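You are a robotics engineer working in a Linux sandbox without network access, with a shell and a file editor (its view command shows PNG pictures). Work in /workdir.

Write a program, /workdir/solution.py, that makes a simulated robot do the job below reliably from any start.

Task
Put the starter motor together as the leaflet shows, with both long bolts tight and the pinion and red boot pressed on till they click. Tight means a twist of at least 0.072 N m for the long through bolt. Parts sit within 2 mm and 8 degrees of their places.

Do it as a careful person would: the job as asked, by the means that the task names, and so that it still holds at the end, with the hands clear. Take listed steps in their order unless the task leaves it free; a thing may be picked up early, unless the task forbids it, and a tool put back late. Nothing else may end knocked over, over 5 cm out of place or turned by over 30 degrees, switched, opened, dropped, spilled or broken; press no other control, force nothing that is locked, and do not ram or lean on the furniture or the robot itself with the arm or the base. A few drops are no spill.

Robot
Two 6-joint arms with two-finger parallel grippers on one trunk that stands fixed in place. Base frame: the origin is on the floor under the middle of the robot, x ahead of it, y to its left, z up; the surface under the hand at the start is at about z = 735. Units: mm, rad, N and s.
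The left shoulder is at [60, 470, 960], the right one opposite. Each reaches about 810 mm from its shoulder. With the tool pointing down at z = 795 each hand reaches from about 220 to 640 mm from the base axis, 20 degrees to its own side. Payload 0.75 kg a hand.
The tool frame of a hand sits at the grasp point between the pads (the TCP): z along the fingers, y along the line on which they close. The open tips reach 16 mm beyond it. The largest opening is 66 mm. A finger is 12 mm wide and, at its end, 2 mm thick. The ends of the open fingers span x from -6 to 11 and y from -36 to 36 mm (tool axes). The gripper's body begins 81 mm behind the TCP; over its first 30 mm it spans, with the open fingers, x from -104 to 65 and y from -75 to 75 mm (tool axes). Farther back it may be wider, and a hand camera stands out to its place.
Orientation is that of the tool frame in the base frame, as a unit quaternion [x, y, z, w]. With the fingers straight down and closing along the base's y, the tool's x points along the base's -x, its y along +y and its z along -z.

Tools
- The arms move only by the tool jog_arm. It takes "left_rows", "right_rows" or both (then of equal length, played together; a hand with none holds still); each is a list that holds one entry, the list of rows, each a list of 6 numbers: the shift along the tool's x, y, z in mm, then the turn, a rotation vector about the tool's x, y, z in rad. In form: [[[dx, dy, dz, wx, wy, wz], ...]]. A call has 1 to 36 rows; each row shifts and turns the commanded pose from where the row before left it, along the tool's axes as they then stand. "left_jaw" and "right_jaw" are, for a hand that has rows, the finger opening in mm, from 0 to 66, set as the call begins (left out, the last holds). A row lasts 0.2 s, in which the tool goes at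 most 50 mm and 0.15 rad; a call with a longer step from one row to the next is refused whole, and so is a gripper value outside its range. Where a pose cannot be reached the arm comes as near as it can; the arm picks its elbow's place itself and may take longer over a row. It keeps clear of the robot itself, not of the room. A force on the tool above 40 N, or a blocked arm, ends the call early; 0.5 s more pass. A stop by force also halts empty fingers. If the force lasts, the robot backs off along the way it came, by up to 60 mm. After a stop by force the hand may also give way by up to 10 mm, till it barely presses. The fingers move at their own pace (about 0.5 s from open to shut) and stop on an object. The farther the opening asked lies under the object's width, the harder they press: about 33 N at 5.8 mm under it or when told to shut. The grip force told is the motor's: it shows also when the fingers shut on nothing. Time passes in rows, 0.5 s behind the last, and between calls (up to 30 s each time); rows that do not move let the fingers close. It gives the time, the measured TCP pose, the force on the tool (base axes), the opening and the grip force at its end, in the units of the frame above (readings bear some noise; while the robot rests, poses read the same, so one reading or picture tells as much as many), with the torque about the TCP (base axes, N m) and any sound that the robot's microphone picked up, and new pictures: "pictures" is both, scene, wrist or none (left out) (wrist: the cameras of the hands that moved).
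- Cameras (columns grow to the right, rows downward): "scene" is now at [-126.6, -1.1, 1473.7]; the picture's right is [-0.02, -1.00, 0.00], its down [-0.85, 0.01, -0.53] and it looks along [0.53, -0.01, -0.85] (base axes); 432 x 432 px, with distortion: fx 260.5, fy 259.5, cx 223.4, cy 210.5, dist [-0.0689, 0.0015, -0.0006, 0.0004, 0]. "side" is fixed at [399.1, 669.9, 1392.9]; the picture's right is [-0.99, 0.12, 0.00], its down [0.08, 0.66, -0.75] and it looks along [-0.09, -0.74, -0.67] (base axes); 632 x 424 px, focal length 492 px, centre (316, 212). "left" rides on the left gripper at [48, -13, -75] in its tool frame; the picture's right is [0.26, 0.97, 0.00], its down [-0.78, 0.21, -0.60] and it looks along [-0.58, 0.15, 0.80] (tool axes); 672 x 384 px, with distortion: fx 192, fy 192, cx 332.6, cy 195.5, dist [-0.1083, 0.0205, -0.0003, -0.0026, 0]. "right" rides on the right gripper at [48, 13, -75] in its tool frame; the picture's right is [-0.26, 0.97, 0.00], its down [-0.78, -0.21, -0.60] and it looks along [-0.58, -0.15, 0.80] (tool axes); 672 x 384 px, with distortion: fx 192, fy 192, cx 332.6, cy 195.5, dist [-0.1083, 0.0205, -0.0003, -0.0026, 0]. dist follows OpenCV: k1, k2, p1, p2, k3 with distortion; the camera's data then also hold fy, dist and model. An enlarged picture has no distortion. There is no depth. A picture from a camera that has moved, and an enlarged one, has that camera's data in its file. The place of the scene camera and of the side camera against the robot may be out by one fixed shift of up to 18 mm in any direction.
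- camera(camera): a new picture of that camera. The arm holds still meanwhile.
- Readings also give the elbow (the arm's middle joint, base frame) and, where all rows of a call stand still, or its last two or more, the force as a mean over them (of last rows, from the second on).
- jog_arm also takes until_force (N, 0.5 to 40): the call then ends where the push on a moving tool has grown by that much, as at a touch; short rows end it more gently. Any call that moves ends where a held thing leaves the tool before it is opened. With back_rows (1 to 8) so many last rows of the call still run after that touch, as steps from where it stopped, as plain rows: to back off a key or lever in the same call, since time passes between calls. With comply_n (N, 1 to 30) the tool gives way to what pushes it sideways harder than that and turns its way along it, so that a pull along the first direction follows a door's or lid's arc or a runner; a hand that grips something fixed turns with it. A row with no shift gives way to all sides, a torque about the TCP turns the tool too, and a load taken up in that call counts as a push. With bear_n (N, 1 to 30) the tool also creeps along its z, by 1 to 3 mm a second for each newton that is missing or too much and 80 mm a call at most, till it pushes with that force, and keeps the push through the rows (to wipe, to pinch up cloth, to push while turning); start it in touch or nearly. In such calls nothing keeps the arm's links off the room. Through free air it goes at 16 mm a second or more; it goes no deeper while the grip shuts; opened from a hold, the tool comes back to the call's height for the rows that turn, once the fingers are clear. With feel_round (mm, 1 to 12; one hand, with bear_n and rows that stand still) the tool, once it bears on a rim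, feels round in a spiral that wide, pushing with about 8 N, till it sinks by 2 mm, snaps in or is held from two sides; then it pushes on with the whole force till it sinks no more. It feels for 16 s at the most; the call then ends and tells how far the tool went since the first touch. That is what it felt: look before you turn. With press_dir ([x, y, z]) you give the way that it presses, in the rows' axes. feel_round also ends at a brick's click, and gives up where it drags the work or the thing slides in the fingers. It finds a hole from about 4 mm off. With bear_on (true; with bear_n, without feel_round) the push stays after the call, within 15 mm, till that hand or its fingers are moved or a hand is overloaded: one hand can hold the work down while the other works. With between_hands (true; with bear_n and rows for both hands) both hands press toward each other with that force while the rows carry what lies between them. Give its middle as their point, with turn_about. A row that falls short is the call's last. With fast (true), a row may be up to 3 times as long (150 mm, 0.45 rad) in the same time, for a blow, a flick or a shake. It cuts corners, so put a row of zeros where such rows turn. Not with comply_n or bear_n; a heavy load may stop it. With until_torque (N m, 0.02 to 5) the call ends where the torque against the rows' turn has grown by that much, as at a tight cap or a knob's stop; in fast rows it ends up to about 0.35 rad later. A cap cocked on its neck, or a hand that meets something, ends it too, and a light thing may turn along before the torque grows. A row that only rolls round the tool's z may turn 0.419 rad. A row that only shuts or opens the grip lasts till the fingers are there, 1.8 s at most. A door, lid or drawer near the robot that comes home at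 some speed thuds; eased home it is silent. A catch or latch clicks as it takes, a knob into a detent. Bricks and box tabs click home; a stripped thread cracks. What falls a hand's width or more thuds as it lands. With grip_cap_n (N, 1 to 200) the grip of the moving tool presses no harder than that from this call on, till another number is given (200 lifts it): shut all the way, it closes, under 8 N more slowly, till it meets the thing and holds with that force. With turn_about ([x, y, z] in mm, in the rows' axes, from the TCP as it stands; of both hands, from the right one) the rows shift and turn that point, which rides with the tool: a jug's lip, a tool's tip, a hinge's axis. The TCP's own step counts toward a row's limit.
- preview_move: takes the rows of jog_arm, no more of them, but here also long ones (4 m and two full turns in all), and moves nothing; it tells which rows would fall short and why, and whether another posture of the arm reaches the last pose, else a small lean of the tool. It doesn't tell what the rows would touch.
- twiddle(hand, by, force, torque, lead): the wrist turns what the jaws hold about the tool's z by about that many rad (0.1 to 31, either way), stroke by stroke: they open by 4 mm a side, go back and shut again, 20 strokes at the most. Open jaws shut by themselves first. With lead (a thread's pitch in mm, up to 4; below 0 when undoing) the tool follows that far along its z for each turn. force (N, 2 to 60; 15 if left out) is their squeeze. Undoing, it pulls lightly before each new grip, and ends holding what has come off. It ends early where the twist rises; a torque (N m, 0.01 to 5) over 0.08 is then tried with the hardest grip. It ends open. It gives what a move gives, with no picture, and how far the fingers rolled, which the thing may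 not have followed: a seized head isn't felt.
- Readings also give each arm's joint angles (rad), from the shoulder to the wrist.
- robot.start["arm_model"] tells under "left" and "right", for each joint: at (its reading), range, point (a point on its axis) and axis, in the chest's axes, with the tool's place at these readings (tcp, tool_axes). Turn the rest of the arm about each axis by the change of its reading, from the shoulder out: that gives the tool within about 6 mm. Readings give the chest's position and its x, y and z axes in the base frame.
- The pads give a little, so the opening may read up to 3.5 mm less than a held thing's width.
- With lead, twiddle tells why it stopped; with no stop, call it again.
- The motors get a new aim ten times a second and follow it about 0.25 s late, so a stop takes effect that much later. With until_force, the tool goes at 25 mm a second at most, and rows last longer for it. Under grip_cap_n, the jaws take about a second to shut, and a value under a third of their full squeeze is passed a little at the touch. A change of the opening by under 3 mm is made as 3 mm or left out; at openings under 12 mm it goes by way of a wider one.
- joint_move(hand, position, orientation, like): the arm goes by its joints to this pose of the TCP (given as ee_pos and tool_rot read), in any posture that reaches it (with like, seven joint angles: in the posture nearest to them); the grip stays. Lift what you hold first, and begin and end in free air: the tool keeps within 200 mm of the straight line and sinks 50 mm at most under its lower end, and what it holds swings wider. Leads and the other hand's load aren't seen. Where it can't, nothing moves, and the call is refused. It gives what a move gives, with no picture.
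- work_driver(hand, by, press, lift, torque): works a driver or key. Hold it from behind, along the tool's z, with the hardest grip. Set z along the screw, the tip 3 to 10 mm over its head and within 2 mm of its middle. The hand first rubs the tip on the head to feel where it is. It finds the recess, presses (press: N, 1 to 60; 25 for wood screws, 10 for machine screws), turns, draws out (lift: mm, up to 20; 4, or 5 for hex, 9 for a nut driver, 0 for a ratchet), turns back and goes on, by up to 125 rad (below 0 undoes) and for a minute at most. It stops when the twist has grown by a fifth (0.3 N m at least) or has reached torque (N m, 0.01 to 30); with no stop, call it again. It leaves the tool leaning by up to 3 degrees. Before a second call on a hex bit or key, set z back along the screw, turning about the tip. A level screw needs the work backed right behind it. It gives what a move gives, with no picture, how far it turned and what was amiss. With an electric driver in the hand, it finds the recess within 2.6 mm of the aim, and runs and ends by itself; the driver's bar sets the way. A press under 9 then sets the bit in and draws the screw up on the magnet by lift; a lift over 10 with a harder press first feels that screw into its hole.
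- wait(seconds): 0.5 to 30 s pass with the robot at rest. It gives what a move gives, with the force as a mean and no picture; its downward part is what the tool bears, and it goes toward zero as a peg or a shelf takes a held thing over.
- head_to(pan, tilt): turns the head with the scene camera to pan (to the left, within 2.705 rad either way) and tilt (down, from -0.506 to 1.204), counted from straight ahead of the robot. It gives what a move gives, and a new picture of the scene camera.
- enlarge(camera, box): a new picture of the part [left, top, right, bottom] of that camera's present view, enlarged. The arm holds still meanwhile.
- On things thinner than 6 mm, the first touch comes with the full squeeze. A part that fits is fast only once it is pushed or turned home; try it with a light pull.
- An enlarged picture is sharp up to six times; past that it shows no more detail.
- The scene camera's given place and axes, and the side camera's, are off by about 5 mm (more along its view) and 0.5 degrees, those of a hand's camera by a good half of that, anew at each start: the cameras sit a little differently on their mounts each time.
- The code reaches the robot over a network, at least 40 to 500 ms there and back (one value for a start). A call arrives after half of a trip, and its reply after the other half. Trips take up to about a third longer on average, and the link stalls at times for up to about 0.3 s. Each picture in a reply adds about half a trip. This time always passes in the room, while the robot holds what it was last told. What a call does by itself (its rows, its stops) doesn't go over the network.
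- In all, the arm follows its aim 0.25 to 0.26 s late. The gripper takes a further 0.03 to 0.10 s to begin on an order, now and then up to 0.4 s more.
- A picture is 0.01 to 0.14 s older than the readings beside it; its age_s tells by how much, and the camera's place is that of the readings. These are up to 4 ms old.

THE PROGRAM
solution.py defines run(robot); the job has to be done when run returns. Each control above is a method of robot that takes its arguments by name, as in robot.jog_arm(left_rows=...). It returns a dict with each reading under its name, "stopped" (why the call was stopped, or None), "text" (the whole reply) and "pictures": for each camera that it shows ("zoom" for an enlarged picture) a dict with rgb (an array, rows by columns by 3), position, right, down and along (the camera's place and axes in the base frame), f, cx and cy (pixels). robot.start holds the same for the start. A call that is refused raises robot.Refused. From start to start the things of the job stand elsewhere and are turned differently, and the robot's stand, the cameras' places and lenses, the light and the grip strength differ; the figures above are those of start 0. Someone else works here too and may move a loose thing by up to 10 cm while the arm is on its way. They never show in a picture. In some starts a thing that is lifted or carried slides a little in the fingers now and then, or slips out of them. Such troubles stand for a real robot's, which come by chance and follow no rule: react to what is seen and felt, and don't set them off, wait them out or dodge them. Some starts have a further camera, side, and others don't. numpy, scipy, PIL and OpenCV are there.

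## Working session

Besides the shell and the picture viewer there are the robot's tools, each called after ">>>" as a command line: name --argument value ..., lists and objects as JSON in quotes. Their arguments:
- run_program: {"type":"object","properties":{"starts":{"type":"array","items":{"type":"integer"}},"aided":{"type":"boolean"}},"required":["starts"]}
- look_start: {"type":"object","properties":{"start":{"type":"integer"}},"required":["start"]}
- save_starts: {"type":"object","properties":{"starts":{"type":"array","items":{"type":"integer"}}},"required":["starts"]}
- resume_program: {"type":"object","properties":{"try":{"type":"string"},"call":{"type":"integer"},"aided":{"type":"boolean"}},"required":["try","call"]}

Start 0 reads:
clock: 0.0
left_ee_pos: [340.9, 96.1, 986.8]
left_tool_rot: [0.0, 1.0, 0.006, -0.004]
left_contact_force: [-0.1, 0.4, 0.6]
left_wrist_torque: [-0.02, 0.03, 0.0]
left_grip_width: 65.9
left_grip_force: 0.1
left_joint angles: [0.927, 0.4, 0.0, 1.262, -0.002, 1.496, 0.927]
left_elbow: [163.0, 333.0, 1212.7]
right_ee_pos: [324.0, -143.3, 1064.7]
right_tool_rot: [0.0, 1.0, -0.004, -0.003]
right_contact_force: [0.8, 0.8, 0.0]
right_wrist_torque: [-0.01, -0.02, 0.01]
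right_grip_width: 65.9
right_grip_force: 0.1
right_joint angles: [0.892, 0.22, 0.0, 1.269, 0.0, 1.663, 0.89]
right_elbow: [137.2, -374.0, 1240.1]
chest position: [0.0, 0.1, 960.1]
chest axes: [[1.0, -0.0002, 0.0], [0.0002, 1.0, 0.0], [0.0, 0.0, 1.0]]
head pan, tilt: [-0.016, 1.012]
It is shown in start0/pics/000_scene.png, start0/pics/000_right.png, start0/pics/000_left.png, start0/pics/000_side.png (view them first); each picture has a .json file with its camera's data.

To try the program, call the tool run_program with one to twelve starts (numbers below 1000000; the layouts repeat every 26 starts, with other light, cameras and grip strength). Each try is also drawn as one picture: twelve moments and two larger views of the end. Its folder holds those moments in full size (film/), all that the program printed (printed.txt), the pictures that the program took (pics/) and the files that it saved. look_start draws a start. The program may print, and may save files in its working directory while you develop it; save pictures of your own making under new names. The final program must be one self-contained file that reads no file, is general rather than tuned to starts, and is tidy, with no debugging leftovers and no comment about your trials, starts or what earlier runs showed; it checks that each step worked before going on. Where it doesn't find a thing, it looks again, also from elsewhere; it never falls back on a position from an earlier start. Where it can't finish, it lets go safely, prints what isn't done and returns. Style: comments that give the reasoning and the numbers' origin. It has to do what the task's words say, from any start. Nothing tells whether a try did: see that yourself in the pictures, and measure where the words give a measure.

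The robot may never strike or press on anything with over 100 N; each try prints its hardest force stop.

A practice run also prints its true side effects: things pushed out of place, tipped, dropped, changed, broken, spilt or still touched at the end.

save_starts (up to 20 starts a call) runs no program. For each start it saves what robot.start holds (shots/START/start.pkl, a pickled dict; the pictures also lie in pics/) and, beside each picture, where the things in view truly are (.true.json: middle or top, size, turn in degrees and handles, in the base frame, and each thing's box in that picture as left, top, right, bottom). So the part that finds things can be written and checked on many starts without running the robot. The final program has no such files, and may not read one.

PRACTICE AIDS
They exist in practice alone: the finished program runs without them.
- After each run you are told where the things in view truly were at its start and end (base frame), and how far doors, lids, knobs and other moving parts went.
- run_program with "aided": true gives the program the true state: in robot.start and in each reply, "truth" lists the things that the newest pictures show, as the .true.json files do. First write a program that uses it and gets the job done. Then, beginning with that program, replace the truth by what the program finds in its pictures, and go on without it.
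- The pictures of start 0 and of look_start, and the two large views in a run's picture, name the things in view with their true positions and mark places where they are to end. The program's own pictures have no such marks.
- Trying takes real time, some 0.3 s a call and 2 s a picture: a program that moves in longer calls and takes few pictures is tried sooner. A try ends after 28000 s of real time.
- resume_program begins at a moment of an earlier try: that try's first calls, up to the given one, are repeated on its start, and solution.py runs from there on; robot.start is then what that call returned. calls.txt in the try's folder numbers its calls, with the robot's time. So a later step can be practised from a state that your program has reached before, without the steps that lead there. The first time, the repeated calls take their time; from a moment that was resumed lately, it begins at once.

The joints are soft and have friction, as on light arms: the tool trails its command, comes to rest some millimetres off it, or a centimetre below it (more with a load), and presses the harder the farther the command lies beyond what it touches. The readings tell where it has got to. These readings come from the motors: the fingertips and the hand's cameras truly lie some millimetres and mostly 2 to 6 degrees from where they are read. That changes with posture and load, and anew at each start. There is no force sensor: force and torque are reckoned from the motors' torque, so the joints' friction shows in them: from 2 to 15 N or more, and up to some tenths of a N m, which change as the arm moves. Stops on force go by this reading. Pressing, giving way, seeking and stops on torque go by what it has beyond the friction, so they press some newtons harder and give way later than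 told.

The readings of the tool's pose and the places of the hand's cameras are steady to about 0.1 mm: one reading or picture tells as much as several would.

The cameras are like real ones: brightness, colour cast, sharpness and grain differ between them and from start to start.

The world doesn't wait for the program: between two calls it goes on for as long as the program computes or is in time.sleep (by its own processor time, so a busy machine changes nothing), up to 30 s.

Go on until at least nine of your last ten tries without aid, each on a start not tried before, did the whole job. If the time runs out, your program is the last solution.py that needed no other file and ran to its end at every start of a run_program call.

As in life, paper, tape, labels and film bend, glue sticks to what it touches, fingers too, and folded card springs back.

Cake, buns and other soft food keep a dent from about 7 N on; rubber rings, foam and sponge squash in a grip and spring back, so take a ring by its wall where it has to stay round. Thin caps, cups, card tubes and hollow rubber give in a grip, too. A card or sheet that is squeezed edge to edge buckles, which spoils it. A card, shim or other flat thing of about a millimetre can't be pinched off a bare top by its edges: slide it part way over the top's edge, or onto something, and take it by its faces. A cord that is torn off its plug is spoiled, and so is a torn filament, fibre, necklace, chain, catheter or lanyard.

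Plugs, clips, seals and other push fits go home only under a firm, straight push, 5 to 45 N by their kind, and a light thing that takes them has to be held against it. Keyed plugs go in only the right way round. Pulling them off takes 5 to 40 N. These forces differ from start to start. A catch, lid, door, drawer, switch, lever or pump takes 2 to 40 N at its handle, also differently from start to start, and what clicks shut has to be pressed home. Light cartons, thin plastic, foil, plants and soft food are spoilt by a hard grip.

```bash
cd /workdir; ls -laR . | head -50; cat start0/pics/*.json | head -150; nproc; free -g; python3 -V; pip list 2>/dev/null
```

```text
.:
total 16
drwxr-xr-x  4 agent agent 4096 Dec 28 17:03 .
drwxr-xr-x 22 root  root  4096 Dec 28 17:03 ..
drwxr-xr-x  2 agent agent 4096 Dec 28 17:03 pics
drwxr-xr-x  3 agent agent 4096 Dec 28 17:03 start0

./pics:
total 8
drwxr-xr-x 2 agent agent 4096 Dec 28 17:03 .
drwxr-xr-x 4 agent agent 4096 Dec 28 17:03 ..

./start0:
total 12
drwxr-xr-x 3 agent agent 4096 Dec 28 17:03 .
drwxr-xr-x 4 agent agent 4096 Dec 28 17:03 ..
drwxr-xr-x 2 agent agent 4096 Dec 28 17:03 pics

./start0/pics:
total 1376
drwxr-xr-x 2 agent agent   4096 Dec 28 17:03 .
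drwxr-xr-x 3 agent agent   4096 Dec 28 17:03 ..
-rw-r--r-- 1 agent agent    274 Jan  1  1970 000_left.json
-rw-r--r-- 1 agent agent 366205 Jan  1  1970 000_left.png
-rw-r--r-- 1 agent agent    276 Jan  1  1970 000_right.json
-rw-r--r-- 1 agent agent 337948 Jan  1  1970 000_right.png
-rw-r--r-- 1 agent agent    272 Jan  1  1970 000_scene.json
-rw-r--r-- 1 agent agent 266946 Jan  1  1970 000_scene.png
-rw-r--r-- 1 agent agent    195 Jan  1  1970 000_side.json
-rw-r--r-- 1 agent agent 402072 Jan  1  1970 000_side.png
{"position": [292.9, 81.7, 1061.3], "right": [-0.256, 0.9666, 0.0126], "down": [0.7791, 0.1986, 0.5946], "along": [0.5722, 0.1621, -0.8039], "f": 192.0, "cx": 332.6, "cy": 195.5, "fy": 192.0, "dist": [-0.1083, 0.0205, -0.0003, -0.0026, 0], "model": "radial", "age_s": 0.038}{"position": [277.9, -129.4, 1139.6], "right": [0.2558, 0.9667, -0.0101], "down": [0.7788, -0.1998, 0.5945], "along": [0.5727, -0.16, -0.804], "f": 192.0, "cx": 332.6, "cy": 195.5, "fy": 192.0, "dist": [-0.1083, 0.0205, -0.0003, -0.0026, 0], "model": "radial", "age_s": 0.045}{"position": [-126.6, -1.1, 1473.7], "right": [-0.0151, -0.9999, 0.0], "down": [-0.8479, 0.0128, -0.53], "along": [0.5299, -0.008, -0.848], "f": 260.5, "cx": 223.4, "cy": 210.5, "fy": 259.5, "dist": [-0.0689, 0.0015, -0.0006, 0.0004, 0], "model": "radial", "age_s": 0.026}{"position": [399.1, 669.9, 1392.9], "right": [-0.9932, 0.1163, 0.0], "down": [0.0774, 0.6614, -0.746], "along": [-0.0867, -0.7409, -0.6659], "f": 492.4, "cx": 316.0, "cy": 212.0, "age_s": 0.084}2
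               total        used        free      shared  buff/cache   available
Mem:               3           0           3           0           0           3
Swap:              0           0           0
Python 3.13.15
```

View /workdir/start0/pics/000_scene.png

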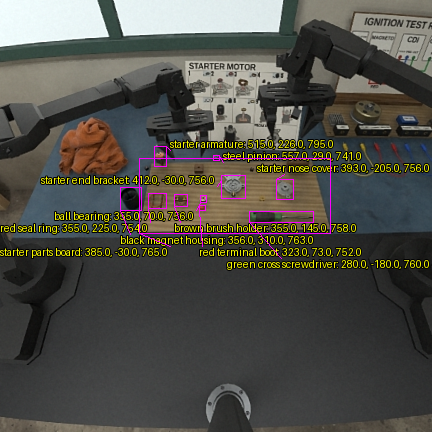

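View /workdir/start0/pics/000_right.png

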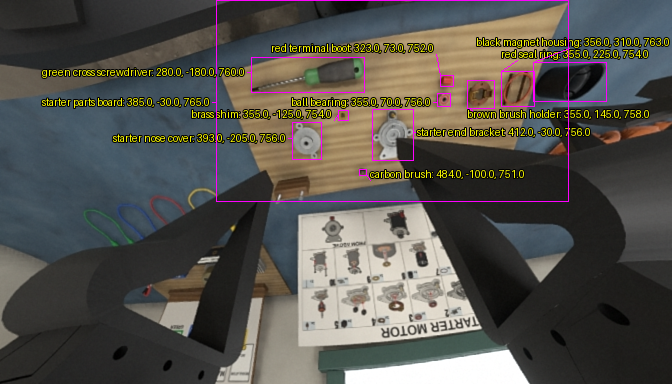

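View /workdir/start0/pics/000_left.png

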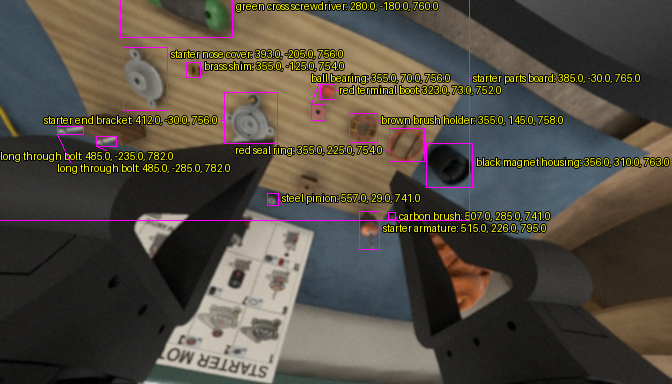

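View /workdir/start0/pics/000_side.png

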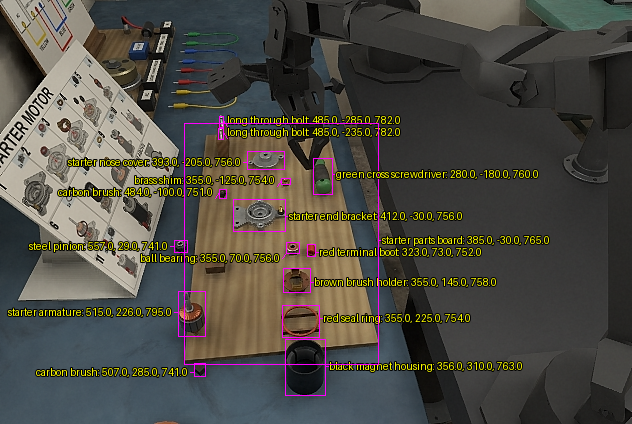

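>>> save_starts --starts '[0,1,2,3,4,5,6,7,8,9,10,11,12,13,14,15,16,17,18,19]'

```text
shots/0: start.pkl, pics/000_scene.true.json, pics/000_right.true.json, pics/000_left.true.json, pics/000_side.true.json
shots/1: start.pkl, pics/000_scene.true.json, pics/000_right.true.json, pics/000_left.true.json, pics/000_side.true.json
shots/2: start.pkl, pics/000_scene.true.json, pics/000_right.true.json, pics/000_left.true.json, pics/000_side.true.json
shots/3: start.pkl, pics/000_scene.true.json, pics/000_right.true.json, pics/000_left.true.json, pics/000_side.true.json
shots/4: start.pkl, pics/000_scene.true.json, pics/000_right.true.json, pics/000_left.true.json, pics/000_side.true.json
shots/5: start.pkl, pics/000_scene.true.json, pics/000_right.true.json, pics/000_left.true.json, pics/000_side.true.json
shots/6: start.pkl, pics/000_scene.true.json, pics/000_right.true.json, pics/000_left.true.json, pics/000_side.true.json
shots/7: start.pkl, pics/000_scene.true.json, pics/000_right.true.json, pics/000_left.true.json, pics/000_side.true.json
shots/8: start.pkl, pics/000_scene.true.json, pics/000_right.true.json, pics/000_left.true.json, pics/000_side.true.json
shots/9: start.pkl, pics/000_scene.true.json, pics/000_right.true.json, pics/000_left.true.json, pics/000_side.true.json
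shots/10: start.pkl, pics/000_scene.true.json, pics/000_right.true.json, pics/000_left.true.json, pics/000_side.true.json
shots/11: start.pkl, pics/000_scene.true.json, pics/000_right.true.json, pics/000_left.true.json, pics/000_side.true.json
shots/12: start.pkl, pics/000_scene.true.json, pics/000_right.true.json, pics/000_left.true.json, pics/000_side.true.json
shots/13: start.pkl, pics/000_scene.true.json, pics/000_right.true.json, pics/000_left.true.json, pics/000_side.true.json
shots/14: start.pkl, pics/000_scene.true.json, pics/000_right.true.json, pics/000_left.true.json, pics/000_side.true.json
shots/15: start.pkl, pics/000_scene.true.json, pics/000_right.true.json, pics/000_left.true.json, pics/000_side.true.json
shots/16: start.pkl, pics/000_scene.true.json, pics/000_right.true.json, pics/000_left.true.json, pics/000_side.true.json
shots/17: start.pkl, pics/000_scene.true.json, pics/000_right.true.json, pics/000_left.true.json, pics/000_side.true.json
shots/18: start.pkl, pics/000_scene.true.json, pics/000_right.true.json, pics/000_left.true.json, pics/000_side.true.json
shots/19: start.pkl, pics/000_scene.true.json, pics/000_right.true.json, pics/000_left.true.json, pics/000_side.true.json
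```

```bash
cd /workdir; ls -R shots | head -40; cat shots/0/pics/*scene*.true.json; python3 -c "import numpy, scipy, cv2, PIL; print(numpy.__version__, scipy.__version__, cv2.__version__, PIL.__version__)"; python3 -c "help('modules')" 2>/dev/null | tail -80; which gcc g++ cc
```

```text
shots:
0
1
10
11
12
13
14
15
16
17
18
19
2
3
4
5
6
7
8
9

shots/0:
pics
start.pkl

shots/0/pics:
000_left.json
000_left.png
000_left.true.json
000_right.json
000_right.png
000_right.true.json
000_scene.json
000_scene.png
000_scene.true.json
000_side.json
000_side.png
000_side.true.json

{"time_s": 0.0, "things": [{"name": "starter end bracket", "centre": [412.0, -30.0, 756.0], "size": [82.0, 100.0, 23.0], "yaw": -90.0, "tilt": 0, "foot_top_z": [745.0, 768.0], "box": [221, 175, 245, 198]}, {"name": "ball bearing", "centre": [355.0, 70.0, 756.0], "size": [22.0, 22.0, 7.0], "yaw": -90.0, "tilt": 0, "foot_top_z": [753.0, 760.0], "box": [200, 195, 206, 202]}, {"name": "brown brush holder", "centre": [355.0, 145.0, 758.0], "size": [45.0, 45.0, 9.0], "yaw": -90.0, "tilt": 0, "foot_top_z": [753.0, 762.0], "box": [174, 194, 187, 206]}, {"name": "carbon brush", "centre": [484.0, -100.0, 751.0], "size": [10.0, 12.0, 12.0], "yaw": 160.0, "tilt": 0, "foot_top_z": [745.0, 757.0]}, {"name": "carbon brush", "centre": [507.0, 285.0, 741.0], "size": [10.0, 12.0, 12.0], "yaw": 46.0, "tilt": 0, "foot_top_z": [735.0, 747.0]}, {"name": "starter armature", "centre": [515.0, 226.0, 795.0], "size": [35.0, 35.0, 100.0], "yaw": 148.0, "tilt": 0, "foot_top_z": [745.0, 845.0], "box": [154, 146, 166, 166]}, {"name": "red seal ring", "centre": [355.0, 225.0, 754.0], "size": [57.0, 57.0, 3.0], "yaw": -90.0, "tilt": 0, "foot_top_z": [753.0, 756.0], "box": [148, 193, 166, 208]}, {"name": "black magnet housing", "centre":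 [356.0, 310.0, 763.0], "size": [54.0, 54.0, 56.0], "yaw": -54.0, "tilt": 0, "foot_top_z": [735.0, 791.0], "box": [120, 187, 141, 210]}, {"name": "brass shim", "centre": [355.0, -125.0, 754.0], "size": [18.0, 18.0, 2.0], "yaw": -90.0, "tilt": 0, "foot_top_z": [753.0, 755.0]}, {"name": "starter nose cover", "centre": [393.0, -205.0, 756.0], "size": [82.0, 57.0, 22.0], "yaw": 12.0, "tilt": 0, "foot_top_z": [745.0, 767.0], "box": [276, 179, 293, 199]}, {"name": "long through bolt", "centre": [485.0, -235.0, 782.0], "size": [9.0, 9.0, 74.0], "yaw": -90.0, "tilt": 0, "foot_top_z": [745.0, 819.0]}, {"name": "long through bolt", "centre": [485.0, -285.0, 782.0], "size": [9.0, 9.0, 74.0], "yaw": -90.0, "tilt": 0, "foot_top_z": [745.0, 819.0]}, {"name": "steel pinion", "centre": [557.0, 29.0, 741.0], "size": [22.0, 22.0, 13.0], "yaw": 46.0, "tilt": 0, "foot_top_z": [735.0, 748.0], "box": [213, 155, 219, 160]}, {"name": "red terminal boot", "centre": [323.0, 73.0, 752.0], "size": [15.0, 15.0, 18.0], "yaw": -171.0, "tilt": 90, "foot_top_z": [745.0, 760.0], "box": [199, 205, 205, 210]}, {"name": "starter parts board", "centre": [385.0, -30.0, 765.0], "size": [600.0, 290.0, 60.0], "yaw": -90.0, "tilt": 0, "foot_top_z": [735.0, 795.0], "box": [139, 158, 330, 233]}, {"name": "green cross screwdriver", "centre": [280.0, -180.0, 760.0], "size": [204.0, 34.0, 31.0], "yaw": -90.0, "tilt": 0, "foot_top_z": [745.0, 776.0], "handles": [[280.0, -124.0, 760.0]], "box": [249, 211, 313, 222]}]}2.3.5 1.16.1 4.12.0 12.3.0
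__future__          _string             fileinput           resource
__hello__           _strptime           fnmatch             rlcompleter
__phello__          _struct             fractions           robot_link
_abc                _suggestions        fsspec              runpy
_aix_support        _symtable           ftplib              sched
_android_support    _sysconfig          functools           scipy
_apple_support      _sysconfigdata__linux_x86_64-linux-gnu gc                  secrets
_ast                _testbuffer         genericpath         select
_asyncio            _testcapi           getopt              selectors
_bisect             _testclinic         getpass             shelve
_blake2             _testclinic_limited gettext             shlex
_bz2                _testexternalinspection glfw                shutil
_codecs             _testimportmultiple glob                signal
_codecs_cn          _testinternalcapi   graphlib            site
_codecs_hk          _testlimitedcapi    grp                 smtplib
_codecs_iso2022     _testmultiphase     gzip                socket
_codecs_jp          _testsinglephase    hashlib             socketserver
_codecs_kr          _thread             heapq               sqlite3
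_codecs_tw          _threading_local    hmac                sre_compile
_collections        _tokenize           html                sre_constants
_collections_abc    _tracemalloc        http                sre_parse
_colorize           _typing             idlelib             ssl
_compat_pickle      _uuid               imaplib             stat
_compression        _warnings           importlib           statistics
_contextvars        _weakref            importlib_resources string
_csv                _weakrefset         inspect             stringprep
_ctypes             _xxtestfuzz         io                  struct
_ctypes_test        _zoneinfo           ipaddress           subprocess
_curses             abc                 itertools           symtable
_curses_panel       absl                json                sys
_datetime           antigravity         keyword             sysconfig
_dbm                argparse            linecache           syslog
_decimal            array               locale              tabnanny
_elementtree        ast                 logging             tarfile
_functools          asyncio             lzma                tempfile
_gdbm               atexit              mailbox             termios
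_hashlib            base64              marshal             test
_heapq              bdb                 math                textwrap
_imp                binascii            mimetypes           this
_interpchannels     bisect              mmap                threading
_interpqueues       builtins            modulefinder        time
_interpreters       bz2                 mujoco              timeit
_io                 cProfile            multiprocessing     tkinter
_ios_support        calendar            netrc               token
_json               cmath               ntpath              tokenize
_locale             cmd                 nturl2path          tomllib
_lsprof             code                numbers             trace
_lzma               codecs              numpy               traceback
_markupbase         codeop              opcode              tracemalloc
_md5                collections         operator            tty
_multibytecodec     colorsys            optparse            turtle
_multiprocessing    compileall          os                  turtledemo
_opcode             concurrent          pathlib             types
_opcode_metadata    configparser        pdb                 typing
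_operator           contextlib          pickle              typing_extensions
_osx_support        contextvars         pickletools         unicodedata
_pickle             copy                pkgutil             unittest
_posixshmem         copyreg             platform            urllib
_posixsubprocess    csv                 plistlib            uuid
_py_abc             ctypes              poplib              venv
_pydatetime         curses              posix               warnings
_pydecimal          cv2                 posixpath           wave
_pyio               dataclasses         pprint              weakref
_pylong             datetime            profile             webbrowser
_pyrepl             dbm                 pstats              wsgiref
_queue              decimal             pty                 xml
_random             difflib             pwd                 xmlrpc
_sha1               dis                 py_compile          xxlimited
_sha2               doctest             pyclbr              xxlimited_35
_sha3               email               pydoc               xxsubtype
_signal             encodings           pydoc_data          zipapp
_sitebuiltins       ensurepip           pyexpat             zipfile
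_socket             enum                queue               zipimport
_sqlite3            errno               quopri              zipp
_sre                etils               random              zlib
_ssl                faulthandler        re                  zoneinfo

Enter any module name to get more help.  Or, type "modules spam" to search
for modules whose name or summary contain the string "spam".
which: no gcc in (/usr/local/sbin:/usr/local/bin:/usr/sbin:/usr/bin:/sbin:/bin)
which: no g++ in (/usr/local/sbin:/usr/local/bin:/usr/sbin:/usr/bin:/sbin:/bin)
which: no cc in (/usr/local/sbin:/usr/local/bin:/usr/sbin:/usr/bin:/sbin:/bin)
```

```bash
cd /workdir; python3 -c "
import pickle, numpy as np
s=pickle.load(open('shots/0/start.pkl','rb'))
for k,v in s.items():
    if k=='pictures':
        for c,p in v.items(): print(c,{a:(b if a!='rgb' else b.shape) for a,b in p.items()})
    else: print(k,':',v)
"
cat > /tmp/m.py <<'E'
import pickle, numpy as np, cv2
ims=[]
for i in range(20):
    s=pickle.load(open(f'shots/{i}/start.pkl','rb'))
    print(i,{c:(p['rgb'].shape[:2],p['f'],p['position']) for c,p in s['pictures'].items() if c in('scene','side')}, s['left_ee_pos'], s['right_ee_pos'])
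E
python3 /tmp/m.py
```

```text
stopped : None
text : clock: 0.0
left_ee_pos: [340.9, 96.1, 986.8]
left_tool_rot: [0.0, 1.0, 0.006, -0.004]
left_contact_force: [-0.1, 0.4, 0.6]
left_wrist_torque: [-0.02, 0.03, 0.0]
left_grip_width: 65.9
left_grip_force: 0.1
left_joint angles: [0.927, 0.4, 0.0, 1.262, -0.002, 1.496, 0.927]
left_elbow: [163.0, 333.0, 1212.7]
right_ee_pos: [324.0, -143.3, 1064.7]
right_tool_rot: [0.0, 1.0, -0.004, -0.003]
right_contact_force: [0.8, 0.8, 0.0]
right_wrist_torque: [-0.01, -0.02, 0.01]
right_grip_width: 65.9
right_grip_force: 0.1
right_joint angles: [0.892, 0.22, 0.0, 1.269, 0.0, 1.663, 0.89]
right_elbow: [137.2, -374.0, 1240.1]
chest position: [0.0, 0.1, 960.1]
chest axes: [[1.0, -0.0002, 0.0], [0.0002, 1.0, 0.0], [0.0, 0.0, 1.0]]
head pan, tilt: [-0.016, 1.012]
clock : 0.0
left_ee_pos : [340.9, 96.1, 986.8]
left_tool_rot : [0.0, 1.0, 0.006, -0.004]
left_contact_force : [-0.1, 0.4, 0.6]
left_wrist_torque : [-0.02, 0.03, 0.0]
left_grip_width : 65.9
left_grip_force : 0.1
left_joint angles : [0.927, 0.4, 0.0, 1.262, -0.002, 1.496, 0.927]
left_elbow : [163.0, 333.0, 1212.7]
right_ee_pos : [324.0, -143.3, 1064.7]
right_tool_rot : [0.0, 1.0, -0.004, -0.003]
right_contact_force : [0.8, 0.8, 0.0]
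right_wrist_torque : [-0.01, -0.02, 0.01]
right_grip_width : 65.9
right_grip_force : 0.1
right_joint angles : [0.892, 0.22, 0.0, 1.269, 0.0, 1.663, 0.89]
right_elbow : [137.2, -374.0, 1240.1]
chest position : [0.0, 0.1, 960.1]
chest axes : [[1.0, -0.0002, 0.0], [0.0002, 1.0, 0.0], [0.0, 0.0, 1.0]]
head pan, tilt : [-0.016, 1.012]
scene {'position': array([-1.2660e+02, -1.1000e+00,  1.4737e+03]), 'right': array([-0.0151, -0.9999,  0.    ]), 'down': array([-0.8479,  0.0128, -0.53  ]), 'along': array([ 0.5299, -0.008 , -0.848 ]), 'f': 260.5, 'cx': 223.4, 'cy': 210.5, 'fy': 259.5, 'dist': array([-0.0689,  0.0015, -0.0006,  0.0004,  0.    ]), 'model': 'radial', 'age_s': 0.026, 'rgb': (432, 432, 3)}
right {'position': array([ 277.9, -129.4, 1139.6]), 'right': array([ 0.2558,  0.9667, -0.0101]), 'down': array([ 0.7788, -0.1998,  0.5945]), 'along': array([ 0.5727, -0.16  , -0.804 ]), 'f': 192.0, 'cx': 332.6, 'cy': 195.5, 'fy': 192.0, 'dist': array([-0.1083,  0.0205, -0.0003, -0.0026,  0.    ]), 'model': 'radial', 'age_s': 0.045, 'rgb': (384, 672, 3)}
left {'position': array([ 292.9,   81.7, 1061.3]), 'right': array([-0.256 ,  0.9666,  0.0126]), 'down': array([0.7791, 0.1986, 0.5946]), 'along': array([ 0.5722,  0.1621, -0.8039]), 'f': 192.0, 'cx': 332.6, 'cy': 195.5, 'fy': 192.0, 'dist': array([-0.1083,  0.0205, -0.0003, -0.0026,  0.    ]), 'model': 'radial', 'age_s': 0.038, 'rgb': (384, 672, 3)}
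side {'position': array([ 399.1,  669.9, 1392.9]), 'right': array([-0.9932,  0.1163,  0.    ]), 'down': array([ 0.0774,  0.6614, -0.746 ]), 'along': array([-0.0867, -0.7409, -0.6659]), 'f': 492.4, 'cx': 316.0, 'cy': 212.0, 'age_s': 0.084, 'rgb': (424, 632, 3)}
arm_model : {'left': {'at': [0.92694, 0.39898, 0.0, 1.26135, -0.00087, 1.49522, 0.92677], 'range': [[-3.05433, 3.05433], [-1.81514, 1.22173], [0.0, 0.0], [0.03491, 3.10669], [-3.05433, 3.05433], [-1.8326, 2.19911], [-3.05433, 3.05433]], 'point': [[60.0, 470.0, -48.1], [60.0, 470.0, 0.0], [60.0, 470.0, 0.0], [162.9, 332.9, 253.3], [282.5, 173.6, 235.4], [342.2, 93.9, 226.5], [341.5, 95.2, 121.8]], 'axis': [[0.0, 0.0, -1.0], [0.7998, 0.6003, 0.0], [0.0, 0.0, 0.0], [0.7998, 0.6003, 0.0], [-0.5979, 0.7966, 0.0894], [0.7998, 0.6002, 0.0009], [0.0076, -0.0117, 0.9999]], 'slides': [False, False, False, False, False, False, False], 'tcp': [340.8, 96.3, 26.8], 'tool_axes': [[-1.0, -0.0005, 0.0068], [-0.0005, 0.9999, 0.0117], [-0.0068, 0.0117, -0.9999]]}, 'right': {'at': [0.89134, 0.21939, 0.0, 1.26938, -0.00035, 1.664, 0.89047], 'range': [[-3.05433, 3.05433], [-1.81514, 1.22173], [0.0, 0.0], [0.03491, 3.10669], [-3.05433, 3.05433], [-1.8326, 2.19911], [-3.05433, 3.05433]], 'point': [[60.0, -470.0, -48.0], [60.0, -470.0, 0.0], [60.0, -470.0, 0.0], [137.6, -374.0, 279.8], [262.8, -218.9, 296.2], [325.4, -141.4, 304.4], [324.7, -142.3, 199.7]], 'axis': [[0.0, 0.0, 1.0], [-0.7779, 0.6284, 0.0], [0.0, 0.0, 0.0], [-0.7779, 0.6284, 0.0], [0.6263, 0.7753, 0.0819], [-0.7779, 0.6284, -0.0003], [-0.0068, -0.0089, -0.9999]], 'slides': [False, False, False, False, False, False, False], 'tcp': [324.2, -143.2, 104.7], 'tool_axes': [[-1.0, 0.0, 0.006], [-0.0001, 1.0, -0.0089], [-0.006, -0.0089, -0.9999]]}}
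0 {'scene': ((432, 432), 260.5, array([-1.2660e+02, -1.1000e+00,  1.4737e+03])), 'side': ((424, 632), 492.4, array([ 399.1,  669.9, 1392.9]))} [340.9, 96.1, 986.8] [324.0, -143.3, 1064.7]
1 {'scene': ((432, 432), 244.8, array([-120.1,  -11.3, 1481.6])), 'side': ((424, 632), 532.6, array([ 653.4,  428. , 1409.1]))} [353.6, 8.1, 954.1] [402.2, -366.8, 1046.3]
2 {'scene': ((432, 432), 243.3, array([-1.079e+02, -3.000e-01,  1.498e+03])), 'side': ((424, 632), 513.4, array([ 791.5, -224.8, 1498.9]))} [327.7, 133.8, 1013.9] [390.8, -148.7, 976.0]
3 {'scene': ((432, 432), 219.5, array([-122.6,    2.6, 1477.9])), 'side': ((424, 632), 516.8, array([-151.7,  389.3, 1413.8]))} [351.7, 40.3, 996.0] [409.1, -319.5, 1077.3]
4 {'scene': ((432, 432), 227.8, array([-111.2,   -5.2, 1492.8])), 'side': ((424, 632), 553.1, array([ -82.2, -318.8, 1550.8]))} [283.0, 65.4, 1080.1] [475.2, -322.7, 993.2]
5 {'scene': ((432, 432), 254.5, array([-131.1,   -8.3, 1469.9])), 'side': ((424, 632), 505.2, array([ 349.3,  615.6, 1321.3]))} [287.9, 35.9, 1041.6] [381.6, -319.3, 1013.4]
6 {'scene': ((432, 432), 261.9, array([-1.2510e+02,  7.0000e-01,  1.4753e+03])), 'side': ((424, 632), 523.1, array([ 738.5,  485.5, 1500. ]))} [318.3, 155.3, 1050.2] [322.9, -145.6, 1016.2]
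7 {'scene': ((432, 432), 241.8, array([-119.6,  -13.7, 1482.7])), 'side': ((424, 632), 582.5, array([-177.1,  471.6, 1304.2]))} [329.7, 130.4, 1016.4] [379.8, -174.2, 977.2]
8 {'scene': ((432, 432), 257.2, array([-122.5,   15.7, 1479.6])), 'side': ((424, 632), 582.5, array([ 175.2, -588.6, 1329. ]))} [330.4, 127.8, 1048.7] [273.8, -95.0, 1058.3]
9 {'scene': ((432, 432), 222.8, array([-129.1,    2.2, 1471.4])), 'side': ((424, 632), 582.5, array([ 244.2, -537.6, 1428.1]))} [352.5, 226.4, 1064.5] [267.7, -110.7, 1070.3]
10 {'scene': ((432, 432), 223.6, array([-137.7,  -13.5, 1465.1])), 'side': ((424, 632), 557.6, array([ 785.4,  375.3, 1360.3]))} [347.2, 70.4, 1015.5] [402.2, -281.0, 984.8]
11 {'scene': ((432, 432), 247.9, array([-114.1,   20.5, 1491.6])), 'side': ((424, 632), 507.4, array([ 793.4,   82.8, 1577.5]))} [408.4, 297.5, 1000.7] [283.5, -61.2, 956.7]
12 {'scene': ((432, 432), 236.7, array([-117.3,   12.6, 1485.3])), 'side': ((424, 632), 582.5, array([ 258.6,  509.7, 1557.9]))} [271.9, 102.4, 1064.7] [336.2, -110.8, 1002.9]
13 {'scene': ((432, 432), 219.5, array([-121.5,  -10.1, 1479.8])), 'side': ((424, 632), 492.0, array([ 865.4, -323.9, 1533.1]))} [287.8, 37.0, 1055.1] [327.2, -260.9, 1053.7]
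14 {'scene': ((432, 432), 224.1, array([-107.6,   18.6, 1501.5])), 'side': ((424, 632), 582.5, array([-158.8,  436.7, 1341.9]))} [321.8, 148.4, 1016.9] [357.2, -217.3, 1019.3]
15 {'scene': ((432, 432), 234.1, array([-116.5,   12.5, 1486.4])), 'side': ((424, 632), 582.5, array([ 251.1, -539.8, 1433.6]))} [365.3, 203.6, 996.6] [348.2, -62.1, 1020.6]
16 {'scene': ((432, 432), 239.7, array([-124. ,   -4. , 1476.5])), 'side': ((424, 632), 578.8, array([ 213. , -596.5, 1348.4]))} [355.7, 220.6, 1072.7] [279.7, -78.0, 1079.7]
17 {'scene': ((432, 432), 245.8, array([-1.1120e+02,  8.0000e-01,  1.4927e+03])), 'side': ((424, 632), 538.8, array([ 156.3,  661.3, 1377. ]))} [327.4, 136.5, 1032.8] [375.0, -185.7, 1006.0]
18 {'scene': ((432, 432), 240.5, array([-113. ,    4.5, 1490.2])), 'side': ((424, 632), 582.5, array([ 128. ,  710.5, 1348.1]))} [406.3, 311.9, 1023.5] [352.1, -31.9, 955.5]
19 {'scene': ((432, 432), 233.1, array([-114.6,   12.3, 1488.8])), 'side': ((424, 632), 582.5, array([ 198.3,  594.1, 1511.1]))} [271.6, 101.2, 1067.8] [321.3, -149.5, 1058.2]
```

>>> save_starts --starts '[20,21,22,23,24,25,26,27,28,29,30,31,32,33,34,35,36,37,38,39]'

```text
shots/20: start.pkl, pics/000_scene.true.json, pics/000_right.true.json, pics/000_left.true.json, pics/000_side.true.json
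shots/21: start.pkl, pics/000_scene.true.json, pics/000_right.true.json, pics/000_left.true.json, pics/000_side.true.json
shots/22: start.pkl, pics/000_scene.true.json, pics/000_right.true.json, pics/000_left.true.json, pics/000_side.true.json
shots/23: start.pkl, pics/000_scene.true.json, pics/000_right.true.json, pics/000_left.true.json, pics/000_side.true.json
shots/24: start.pkl, pics/000_scene.true.json, pics/000_right.true.json, pics/000_left.true.json, pics/000_side.true.json
shots/25: start.pkl, pics/000_scene.true.json, pics/000_right.true.json, pics/000_left.true.json, pics/000_side.true.json
shots/26: start.pkl, pics/000_scene.true.json, pics/000_right.true.json, pics/000_left.true.json, pics/000_side.true.json
shots/27: start.pkl, pics/000_scene.true.json, pics/000_right.true.json, pics/000_left.true.json, pics/000_side.true.json
shots/28: start.pkl, pics/000_scene.true.json, pics/000_right.true.json, pics/000_left.true.json, pics/000_side.true.json
shots/29: start.pkl, pics/000_scene.true.json, pics/000_right.true.json, pics/000_left.true.json, pics/000_side.true.json
shots/30: start.pkl, pics/000_scene.true.json, pics/000_right.true.json, pics/000_left.true.json, pics/000_side.true.json
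shots/31: start.pkl, pics/000_scene.true.json, pics/000_right.true.json, pics/000_left.true.json, pics/000_side.true.json
shots/32: start.pkl, pics/000_scene.true.json, pics/000_right.true.json, pics/000_left.true.json, pics/000_side.true.json
shots/33: start.pkl, pics/000_scene.true.json, pics/000_right.true.json, pics/000_left.true.json, pics/000_side.true.json
shots/34: start.pkl, pics/000_scene.true.json, pics/000_right.true.json, pics/000_left.true.json, pics/000_side.true.json
shots/35: start.pkl, pics/000_scene.true.json, pics/000_right.true.json, pics/000_left.true.json, pics/000_side.true.json
shots/36: start.pkl, pics/000_scene.true.json, pics/000_right.true.json, pics/000_left.true.json, pics/000_side.true.json
shots/37: start.pkl, pics/000_scene.true.json, pics/000_right.true.json, pics/000_left.true.json, pics/000_side.true.json
shots/38: start.pkl, pics/000_scene.true.json, pics/000_right.true.json, pics/000_left.true.json, pics/000_side.true.json
shots/39: start.pkl, pics/000_scene.true.json, pics/000_right.true.json, pics/000_left.true.json, pics/000_side.true.json
```

```bash
cd /workdir; mkdir -p dev; cat > /tmp/m.py <<'E'
import pickle, numpy as np, cv2, json, glob
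ims=[]
for i in range(40):
    s=pickle.load(open(f'shots/{i}/start.pkl','rb'))
    th={}
    for f in glob.glob(f'shots/{i}/pics/*.true.json'):
        for t in json.load(open(f))['things']:
            th[(t['name'],tuple(t['centre']))]=t
    if i<30:
      print('==',i,list(s['pictures'].keys()))
      for k in sorted(th):
        t=th[k]
        print('   ',t['name'][:18].ljust(18),t['centre'],t['yaw'],t['tilt'],t['foot_top_z'], t['size'] if i<2 else '')
E
python3 /tmp/m.py > /tmp/all.txt; head -150 /tmp/all.txt; grep == /tmp/all.txt
```

```text
== 0 ['scene', 'right', 'left', 'side']
    ball bearing       [355.0, 70.0, 756.0] -90.0 0 [753.0, 760.0] [22.0, 22.0, 7.0]
    black magnet housi [356.0, 310.0, 763.0] -54.0 0 [735.0, 791.0] [54.0, 54.0, 56.0]
    brass shim         [355.0, -125.0, 754.0] -90.0 0 [753.0, 755.0] [18.0, 18.0, 2.0]
    brown brush holder [355.0, 145.0, 758.0] -90.0 0 [753.0, 762.0] [45.0, 45.0, 9.0]
    carbon brush       [484.0, -100.0, 751.0] 160.0 0 [745.0, 757.0] [10.0, 12.0, 12.0]
    carbon brush       [507.0, 285.0, 741.0] 46.0 0 [735.0, 747.0] [10.0, 12.0, 12.0]
    green cross screwd [280.0, -180.0, 760.0] -90.0 0 [745.0, 776.0] [204.0, 34.0, 31.0]
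    long through bolt  [485.0, -285.0, 782.0] -90.0 0 [745.0, 819.0] [9.0, 9.0, 74.0]
    long through bolt  [485.0, -235.0, 782.0] -90.0 0 [745.0, 819.0] [9.0, 9.0, 74.0]
    red seal ring      [355.0, 225.0, 754.0] -90.0 0 [753.0, 756.0] [57.0, 57.0, 3.0]
    red terminal boot  [323.0, 73.0, 752.0] -171.0 90 [745.0, 760.0] [15.0, 15.0, 18.0]
    starter armature   [515.0, 226.0, 795.0] 148.0 0 [745.0, 845.0] [35.0, 35.0, 100.0]
    starter end bracke [412.0, -30.0, 756.0] -90.0 0 [745.0, 768.0] [82.0, 100.0, 23.0]
    starter nose cover [393.0, -205.0, 756.0] 12.0 0 [745.0, 767.0] [82.0, 57.0, 22.0]
    starter parts boar [385.0, -30.0, 765.0] -90.0 0 [735.0, 795.0] [600.0, 290.0, 60.0]
    steel pinion       [557.0, 29.0, 741.0] 46.0 0 [735.0, 748.0] [22.0, 22.0, 13.0]
== 1 ['scene', 'right', 'left', 'side']
    ball bearing       [305.0, -30.0, 756.0] -90.0 0 [753.0, 760.0] [22.0, 22.0, 7.0]
    black magnet housi [434.0, 62.0, 773.0] 50.0 0 [745.0, 801.0] [54.0, 54.0, 56.0]
    brass shim         [305.0, -225.0, 754.0] -90.0 0 [753.0, 755.0] [18.0, 18.0, 2.0]
    brown brush holder [305.0, 45.0, 758.0] -90.0 0 [753.0, 762.0] [45.0, 45.0, 9.0]
    carbon brush       [348.0, 59.0, 751.0] -168.0 0 [745.0, 757.0] [10.0, 12.0, 12.0]
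    carbon brush       [440.0, -104.0, 751.0] 103.0 0 [745.0, 757.0] [10.0, 12.0, 12.0]
    long through bolt  [435.0, -385.0, 782.0] -90.0 0 [745.0, 819.0] [9.0, 9.0, 74.0]
    long through bolt  [435.0, -335.0, 782.0] -90.0 0 [745.0, 819.0] [9.0, 9.0, 74.0]
    red seal ring      [305.0, 125.0, 754.0] -90.0 0 [753.0, 756.0] [57.0, 57.0, 3.0]
    red terminal boot  [454.0, -285.0, 752.0] 146.0 90 [745.0, 760.0] [15.0, 15.0, 18.0]
    starter armature   [453.0, 163.0, 795.0] 9.0 0 [745.0, 845.0] [35.0, 35.0, 100.0]
    starter end bracke [362.0, -130.0, 756.0] -90.0 0 [745.0, 768.0] [82.0, 100.0, 23.0]
    starter leaflet    [643.0, -96.0, 868.0] -97.0 0 [735.0, 1000.0] [420.0, 193.0, 265.0]
    starter nose cover [334.0, -319.0, 756.0] 142.0 0 [745.0, 767.0] [82.0, 57.0, 22.0]
    starter parts boar [335.0, -130.0, 765.0] -90.0 0 [735.0, 795.0] [600.0, 290.0, 60.0]
    steel pinion       [414.0, -205.0, 751.0] -99.0 0 [745.0, 758.0] [22.0, 22.0, 13.0]
== 2 ['scene', 'right', 'left', 'side']
    ball bearing       [355.0, 120.0, 756.0] -90.0 0 [753.0, 760.0] 
    black magnet housi [437.0, 206.0, 773.0] 78.0 0 [745.0, 801.0] 
    brass shim         [355.0, -75.0, 754.0] -90.0 0 [753.0, 755.0] 
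    brown brush holder [355.0, 195.0, 758.0] -90.0 0 [753.0, 762.0] 
    carbon brush       [314.0, 347.0, 741.0] -153.0 0 [735.0, 747.0] 
    carbon brush       [554.0, -65.0, 741.0] 45.0 0 [735.0, 747.0] 
    green cross screwd [280.0, -130.0, 760.0] -90.0 0 [745.0, 776.0] 
    long through bolt  [485.0, -235.0, 782.0] -90.0 0 [745.0, 819.0] 
    long through bolt  [485.0, -185.0, 782.0] -90.0 0 [745.0, 819.0] 
    red seal ring      [355.0, 275.0, 754.0] -90.0 0 [753.0, 756.0] 
    red terminal boot  [442.0, -120.0, 752.0] -167.0 90 [744.0, 761.0] 
    starter armature   [477.0, 304.0, 795.0] 65.0 0 [745.0, 845.0] 
    starter end bracke [412.0, 20.0, 756.0] -90.0 0 [745.0, 768.0] 
    starter nose cover [365.0, -150.0, 756.0] -90.0 0 [745.0, 767.0] 
    starter parts boar [385.0, 20.0, 765.0] -90.0 0 [735.0, 795.0] 
    steel pinion       [458.0, -67.0, 751.0] -17.0 0 [745.0, 758.0] 
== 3 ['scene', 'right', 'left', 'side']
    ball bearing       [300.0, 10.0, 756.0] -87.0 0 [753.0, 760.0] 
    black magnet housi [367.0, 166.0, 773.0] -179.0 0 [745.0, 801.0] 
    brass shim         [311.0, -185.0, 754.0] -87.0 0 [753.0, 755.0] 
    brown brush holder [297.0, 85.0, 758.0] -87.0 0 [753.0, 762.0] 
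    carbon brush       [423.0, -254.0, 751.0] -121.0 0 [745.0, 757.0] 
    carbon brush       [477.0, 228.0, 741.0] -155.0 0 [735.0, 747.0] 
    long through bolt  [446.0, -288.0, 782.0] -87.0 0 [745.0, 819.0] 
    long through bolt  [449.0, -338.0, 782.0] -87.0 0 [745.0, 819.0] 
    red seal ring      [292.0, 164.0, 754.0] -87.0 0 [753.0, 756.0] 
    red terminal boot  [287.0, -121.0, 752.0] 0.0 90 [745.0, 760.0] 
    starter armature   [298.0, 248.0, 785.0] -62.0 0 [735.0, 835.0] 
    starter end bracke [363.0, -87.0, 756.0] -87.0 0 [745.0, 768.0] 
    starter leaflet    [643.0, -86.0, 868.0] -80.0 0 [735.0, 1000.0] 
    starter nose cover [324.0, -259.0, 756.0] -87.0 0 [745.0, 767.0] 
    starter parts boar [336.0, -89.0, 765.0] -87.0 0 [735.0, 795.0] 
    steel pinion       [454.0, -147.0, 751.0] -36.0 0 [745.0, 758.0] 
== 4 ['scene', 'right', 'left', 'side']
    ball bearing       [351.0, 58.0, 756.0] -91.0 0 [753.0, 760.0] 
    black magnet housi [434.0, 218.0, 773.0] 35.0 0 [745.0, 801.0] 
    brass shim         [347.0, -137.0, 754.0] -91.0 0 [753.0, 755.0] 
    brown brush holder [353.0, 133.0, 758.0] -91.0 0 [753.0, 762.0] 
    carbon brush       [448.0, -167.0, 751.0] 155.0 0 [745.0, 757.0] 
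    carbon brush       [468.0, 117.0, 751.0] -44.0 0 [745.0, 757.0] 
    green cross screwd [271.0, -190.0, 760.0] -91.0 0 [745.0, 776.0] 
    long through bolt  [474.0, -299.0, 782.0] -91.0 0 [745.0, 819.0] 
    long through bolt  [475.0, -249.0, 782.0] -91.0 0 [745.0, 819.0] 
    red seal ring      [354.0, 213.0, 754.0] -91.0 0 [753.0, 756.0] 
    red terminal boot  [487.0, -50.0, 752.0] -61.0 90 [745.0, 760.0] 
    starter armature   [538.0, 180.0, 785.0] 175.0 0 [735.0, 835.0] 
    starter end bracke [406.0, -43.0, 756.0] -91.0 0 [745.0, 768.0] 
    starter nose cover [356.0, -212.0, 756.0] -91.0 0 [745.0, 767.0] 
    steel pinion       [548.0, -15.0, 741.0] -95.0 0 [735.0, 748.0] 
== 0 ['scene', 'right', 'left', 'side']
== 1 ['scene', 'right', 'left', 'side']
== 2 ['scene', 'right', 'left', 'side']
== 3 ['scene', 'right', 'left', 'side']
== 4 ['scene', 'right', 'left', 'side']Traceback (most recent call last):
  File "/tmp/m.py", line 13, in <module>
    print('   ',t['name'][:18].ljust(18),t['centre'],t['yaw'],t['tilt'],t['foot_top_z'], t['size'] if i<2 else '')
                                                     ~^^^^^^^
KeyError: 'yaw'
```

```bash
cd /workdir; cat > solution.py <<'E'
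import numpy as np
def run(robot):
    r=robot.head_to(pan=0.0, tilt=0.75)
    print(r['text'])
    for box in ([170,110,290,230],[180,120,240,180],[225,120,285,180],[180,165,240,225],[225,165,285,225]):
        r=robot.enlarge(camera='scene', box=box)
        print(r['text'])
    r=robot.enlarge(camera='right', box=[290,200,490,350])
    print(r['text'], {k:v for k,v in r['pictures']['zoom'].items() if k!='rgb'}, r['pictures']['zoom']['rgb'].shape)
    r=robot.enlarge(camera='side', box=[0,40,190,300])
E
```

```text
(no output)
```

>>> run_program --starts '[0]' --aided true

```text
start 0: the program ran to its end; ended at 4 s after 8 calls; force stops 0; side effects: none; picture: runs/003_start0/film.png
truly, at the start (base frame, mm): starter end bracket middle [412.0, -30.0, 756.0], turned -90.0 degrees; ball bearing middle [355.0, 70.0, 756.0], turned -90.0 degrees; brown brush holder middle [355.0, 145.0, 758.0], turned -90.0 degrees; carbon brush middle [484.0, -100.0, 751.0], turned 160.0 degrees; carbon brush middle [507.0, 285.0, 741.0], turned 46.0 degrees; starter armature middle [515.0, 226.0, 795.0], turned 148.0 degrees; red seal ring middle [355.0, 225.0, 754.0], turned -90.0 degrees; black magnet housing middle [356.0, 310.0, 763.0], turned -54.0 degrees; brass shim middle [355.0, -125.0, 754.0], turned -90.0 degrees; starter nose cover middle [393.0, -205.0, 756.0], turned 12.0 degrees; long through bolt middle [485.0, -235.0, 782.0], turned -90.0 degrees; long through bolt middle [485.0, -285.0, 782.0], turned -90.0 degrees; steel pinion middle [557.0, 29.0, 741.0], turned 46.0 degrees; red terminal boot middle [323.0, 73.0, 752.0], turned -171.0 degrees; starter parts board middle [385.0, -30.0, 765.0], turned -90.0 degrees; green cross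 screwdriver middle [280.0, -180.0, 760.0], turned -90.0 degrees
truly, at the end (base frame, mm): starter end bracket middle [412.0, -30.0, 756.0], turned -90.0 degrees; ball bearing middle [355.0, 70.0, 756.0], turned -90.0 degrees; brown brush holder middle [355.0, 145.0, 758.0], turned -90.0 degrees; carbon brush middle [484.0, -100.0, 751.0], turned 160.0 degrees; carbon brush middle [507.0, 285.0, 741.0], turned 46.0 degrees; starter armature middle [515.0, 226.0, 795.0], turned 148.0 degrees; red seal ring middle [355.0, 225.0, 754.0], turned -90.0 degrees; black magnet housing middle [356.0, 310.0, 763.0], turned -54.0 degrees; brass shim middle [355.0, -125.0, 754.0], turned -90.0 degrees; starter nose cover middle [393.0, -205.0, 756.0], turned 12.0 degrees; long through bolt middle [485.0, -235.0, 782.0], turned -90.0 degrees; long through bolt middle [485.0, -285.0, 782.0], turned -90.0 degrees; steel pinion middle [557.0, 29.0, 741.0], turned 46.0 degrees; red terminal boot middle [323.0, 73.0, 752.0], turned -171.0 degrees; starter parts board middle [385.0, -30.0, 765.0], turned -90.0 degrees; green cross screwdriver middle [280.0, -180.0, 760.0], turned -90.0 degrees
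clock: 1.3
left_ee_pos: [341.0, 96.2, 986.8]
left_tool_rot: [0.0, 1.0, 0.006, -0.003]
left_contact_force: [-0.1, 1.1, -0.5]
left_wrist_torque: [0.0, 0.05, 0.04]
left_grip_width: 65.9
left_grip_force: 0.0
left_joint angles: [0.927, 0.4, 0.0, 1.262, -0.002, 1.496, 0.927]
left_elbow: [163.0, 333.0, 1212.7]
right_ee_pos: [323.8, -143.0, 1064.8]
right_tool_rot: [0.0, 1.0, -0.003, -0.003]
right_contact_force: [-0.8, -1.9, -1.0]
right_wrist_torque: [-0.01, -0.07, -0.06]
right_grip_width: 65.9
right_grip_force: 0.0
right_joint angles: [0.892, 0.22, 0.0, 1.269, 0.002, 1.663, 0.89]
right_elbow: [138.1, -374.2, 1240.1]
chest position: [0.0, 0.1, 960.1]
chest axes: [[1.0, 0.0, 0.0], [0.0, 1.0, 0.0], [0.0, 0.0, 1.0]]
head pan, tilt: [-0.002, 0.752]
3.54 times; it has an f, cx and cy of its own
7.07 times; it has an f, cx and cy of its own
7.05 times; it has an f, cx and cy of its own
7.15 times; it has an f, cx and cy of its own
7.13 times; it has an f, cx and cy of its own
2.21 times; it has an f, cx and cy of its own {'position': array([ 277.9, -129.2, 1139.9]), 'right': array([ 0.2558,  0.9667, -0.0088]), 'down': array([ 0.7796, -0.2009,  0.5931]), 'along': array([ 0.5715, -0.1585, -0.8051]), 'f': 424.2, 'cx': 184.5, 'cy': -10.2, 'age_s': 0.021} (384, 672, 3)
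```

```bash
cd /workdir; ls -R runs/003_start0; cat runs/003_start0/calls.txt; python3 -c "
from PIL import Image; import glob
for f in sorted(glob.glob('runs/003_start0/pics/*.png')): print(f, Image.open(f).size)"
```

```text
runs/003_start0:
calls.txt
film
film.png
pics
printed.txt
solution.py

runs/003_start0/film:
00_0s.png
01_0s.png
02_0s.png
03_1s.png
04_1s.png
05_1s.png
06_1s.png
07_1s.png
08_1s.png
09_4s.png
10_4s.png
11_4s.png

runs/003_start0/pics:
000_left.json
000_left.png
000_right.json
000_right.png
000_scene.json
000_scene.png
000_side.json
000_side.png
001_scene.json
001_scene.png
002_zoom.json
002_zoom.png
003_zoom.json
003_zoom.png
004_zoom.json
004_zoom.png
005_zoom.json
005_zoom.png
006_zoom.json
006_zoom.png
007_zoom.json
007_zoom.png
008_zoom.json
008_zoom.png
1 1.3 s head_to
2 1.7 s enlarge
3 2.1 s enlarge
4 2.5 s enlarge
5 2.9 s enlarge
6 3.3 s enlarge
7 3.6 s enlarge
8 4.0 s enlarge
runs/003_start0/pics/000_left.png (672, 384)
runs/003_start0/pics/000_right.png (672, 384)
runs/003_start0/pics/000_scene.png (432, 432)
runs/003_start0/pics/000_side.png (632, 424)
runs/003_start0/pics/001_scene.png (432, 432)
runs/003_start0/pics/002_zoom.png (432, 432)
runs/003_start0/pics/003_zoom.png (432, 432)
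runs/003_start0/pics/004_zoom.png (432, 432)
runs/003_start0/pics/005_zoom.png (432, 432)
runs/003_start0/pics/006_zoom.png (432, 432)
runs/003_start0/pics/007_zoom.png (672, 384)
runs/003_start0/pics/008_zoom.png (632, 424)
```

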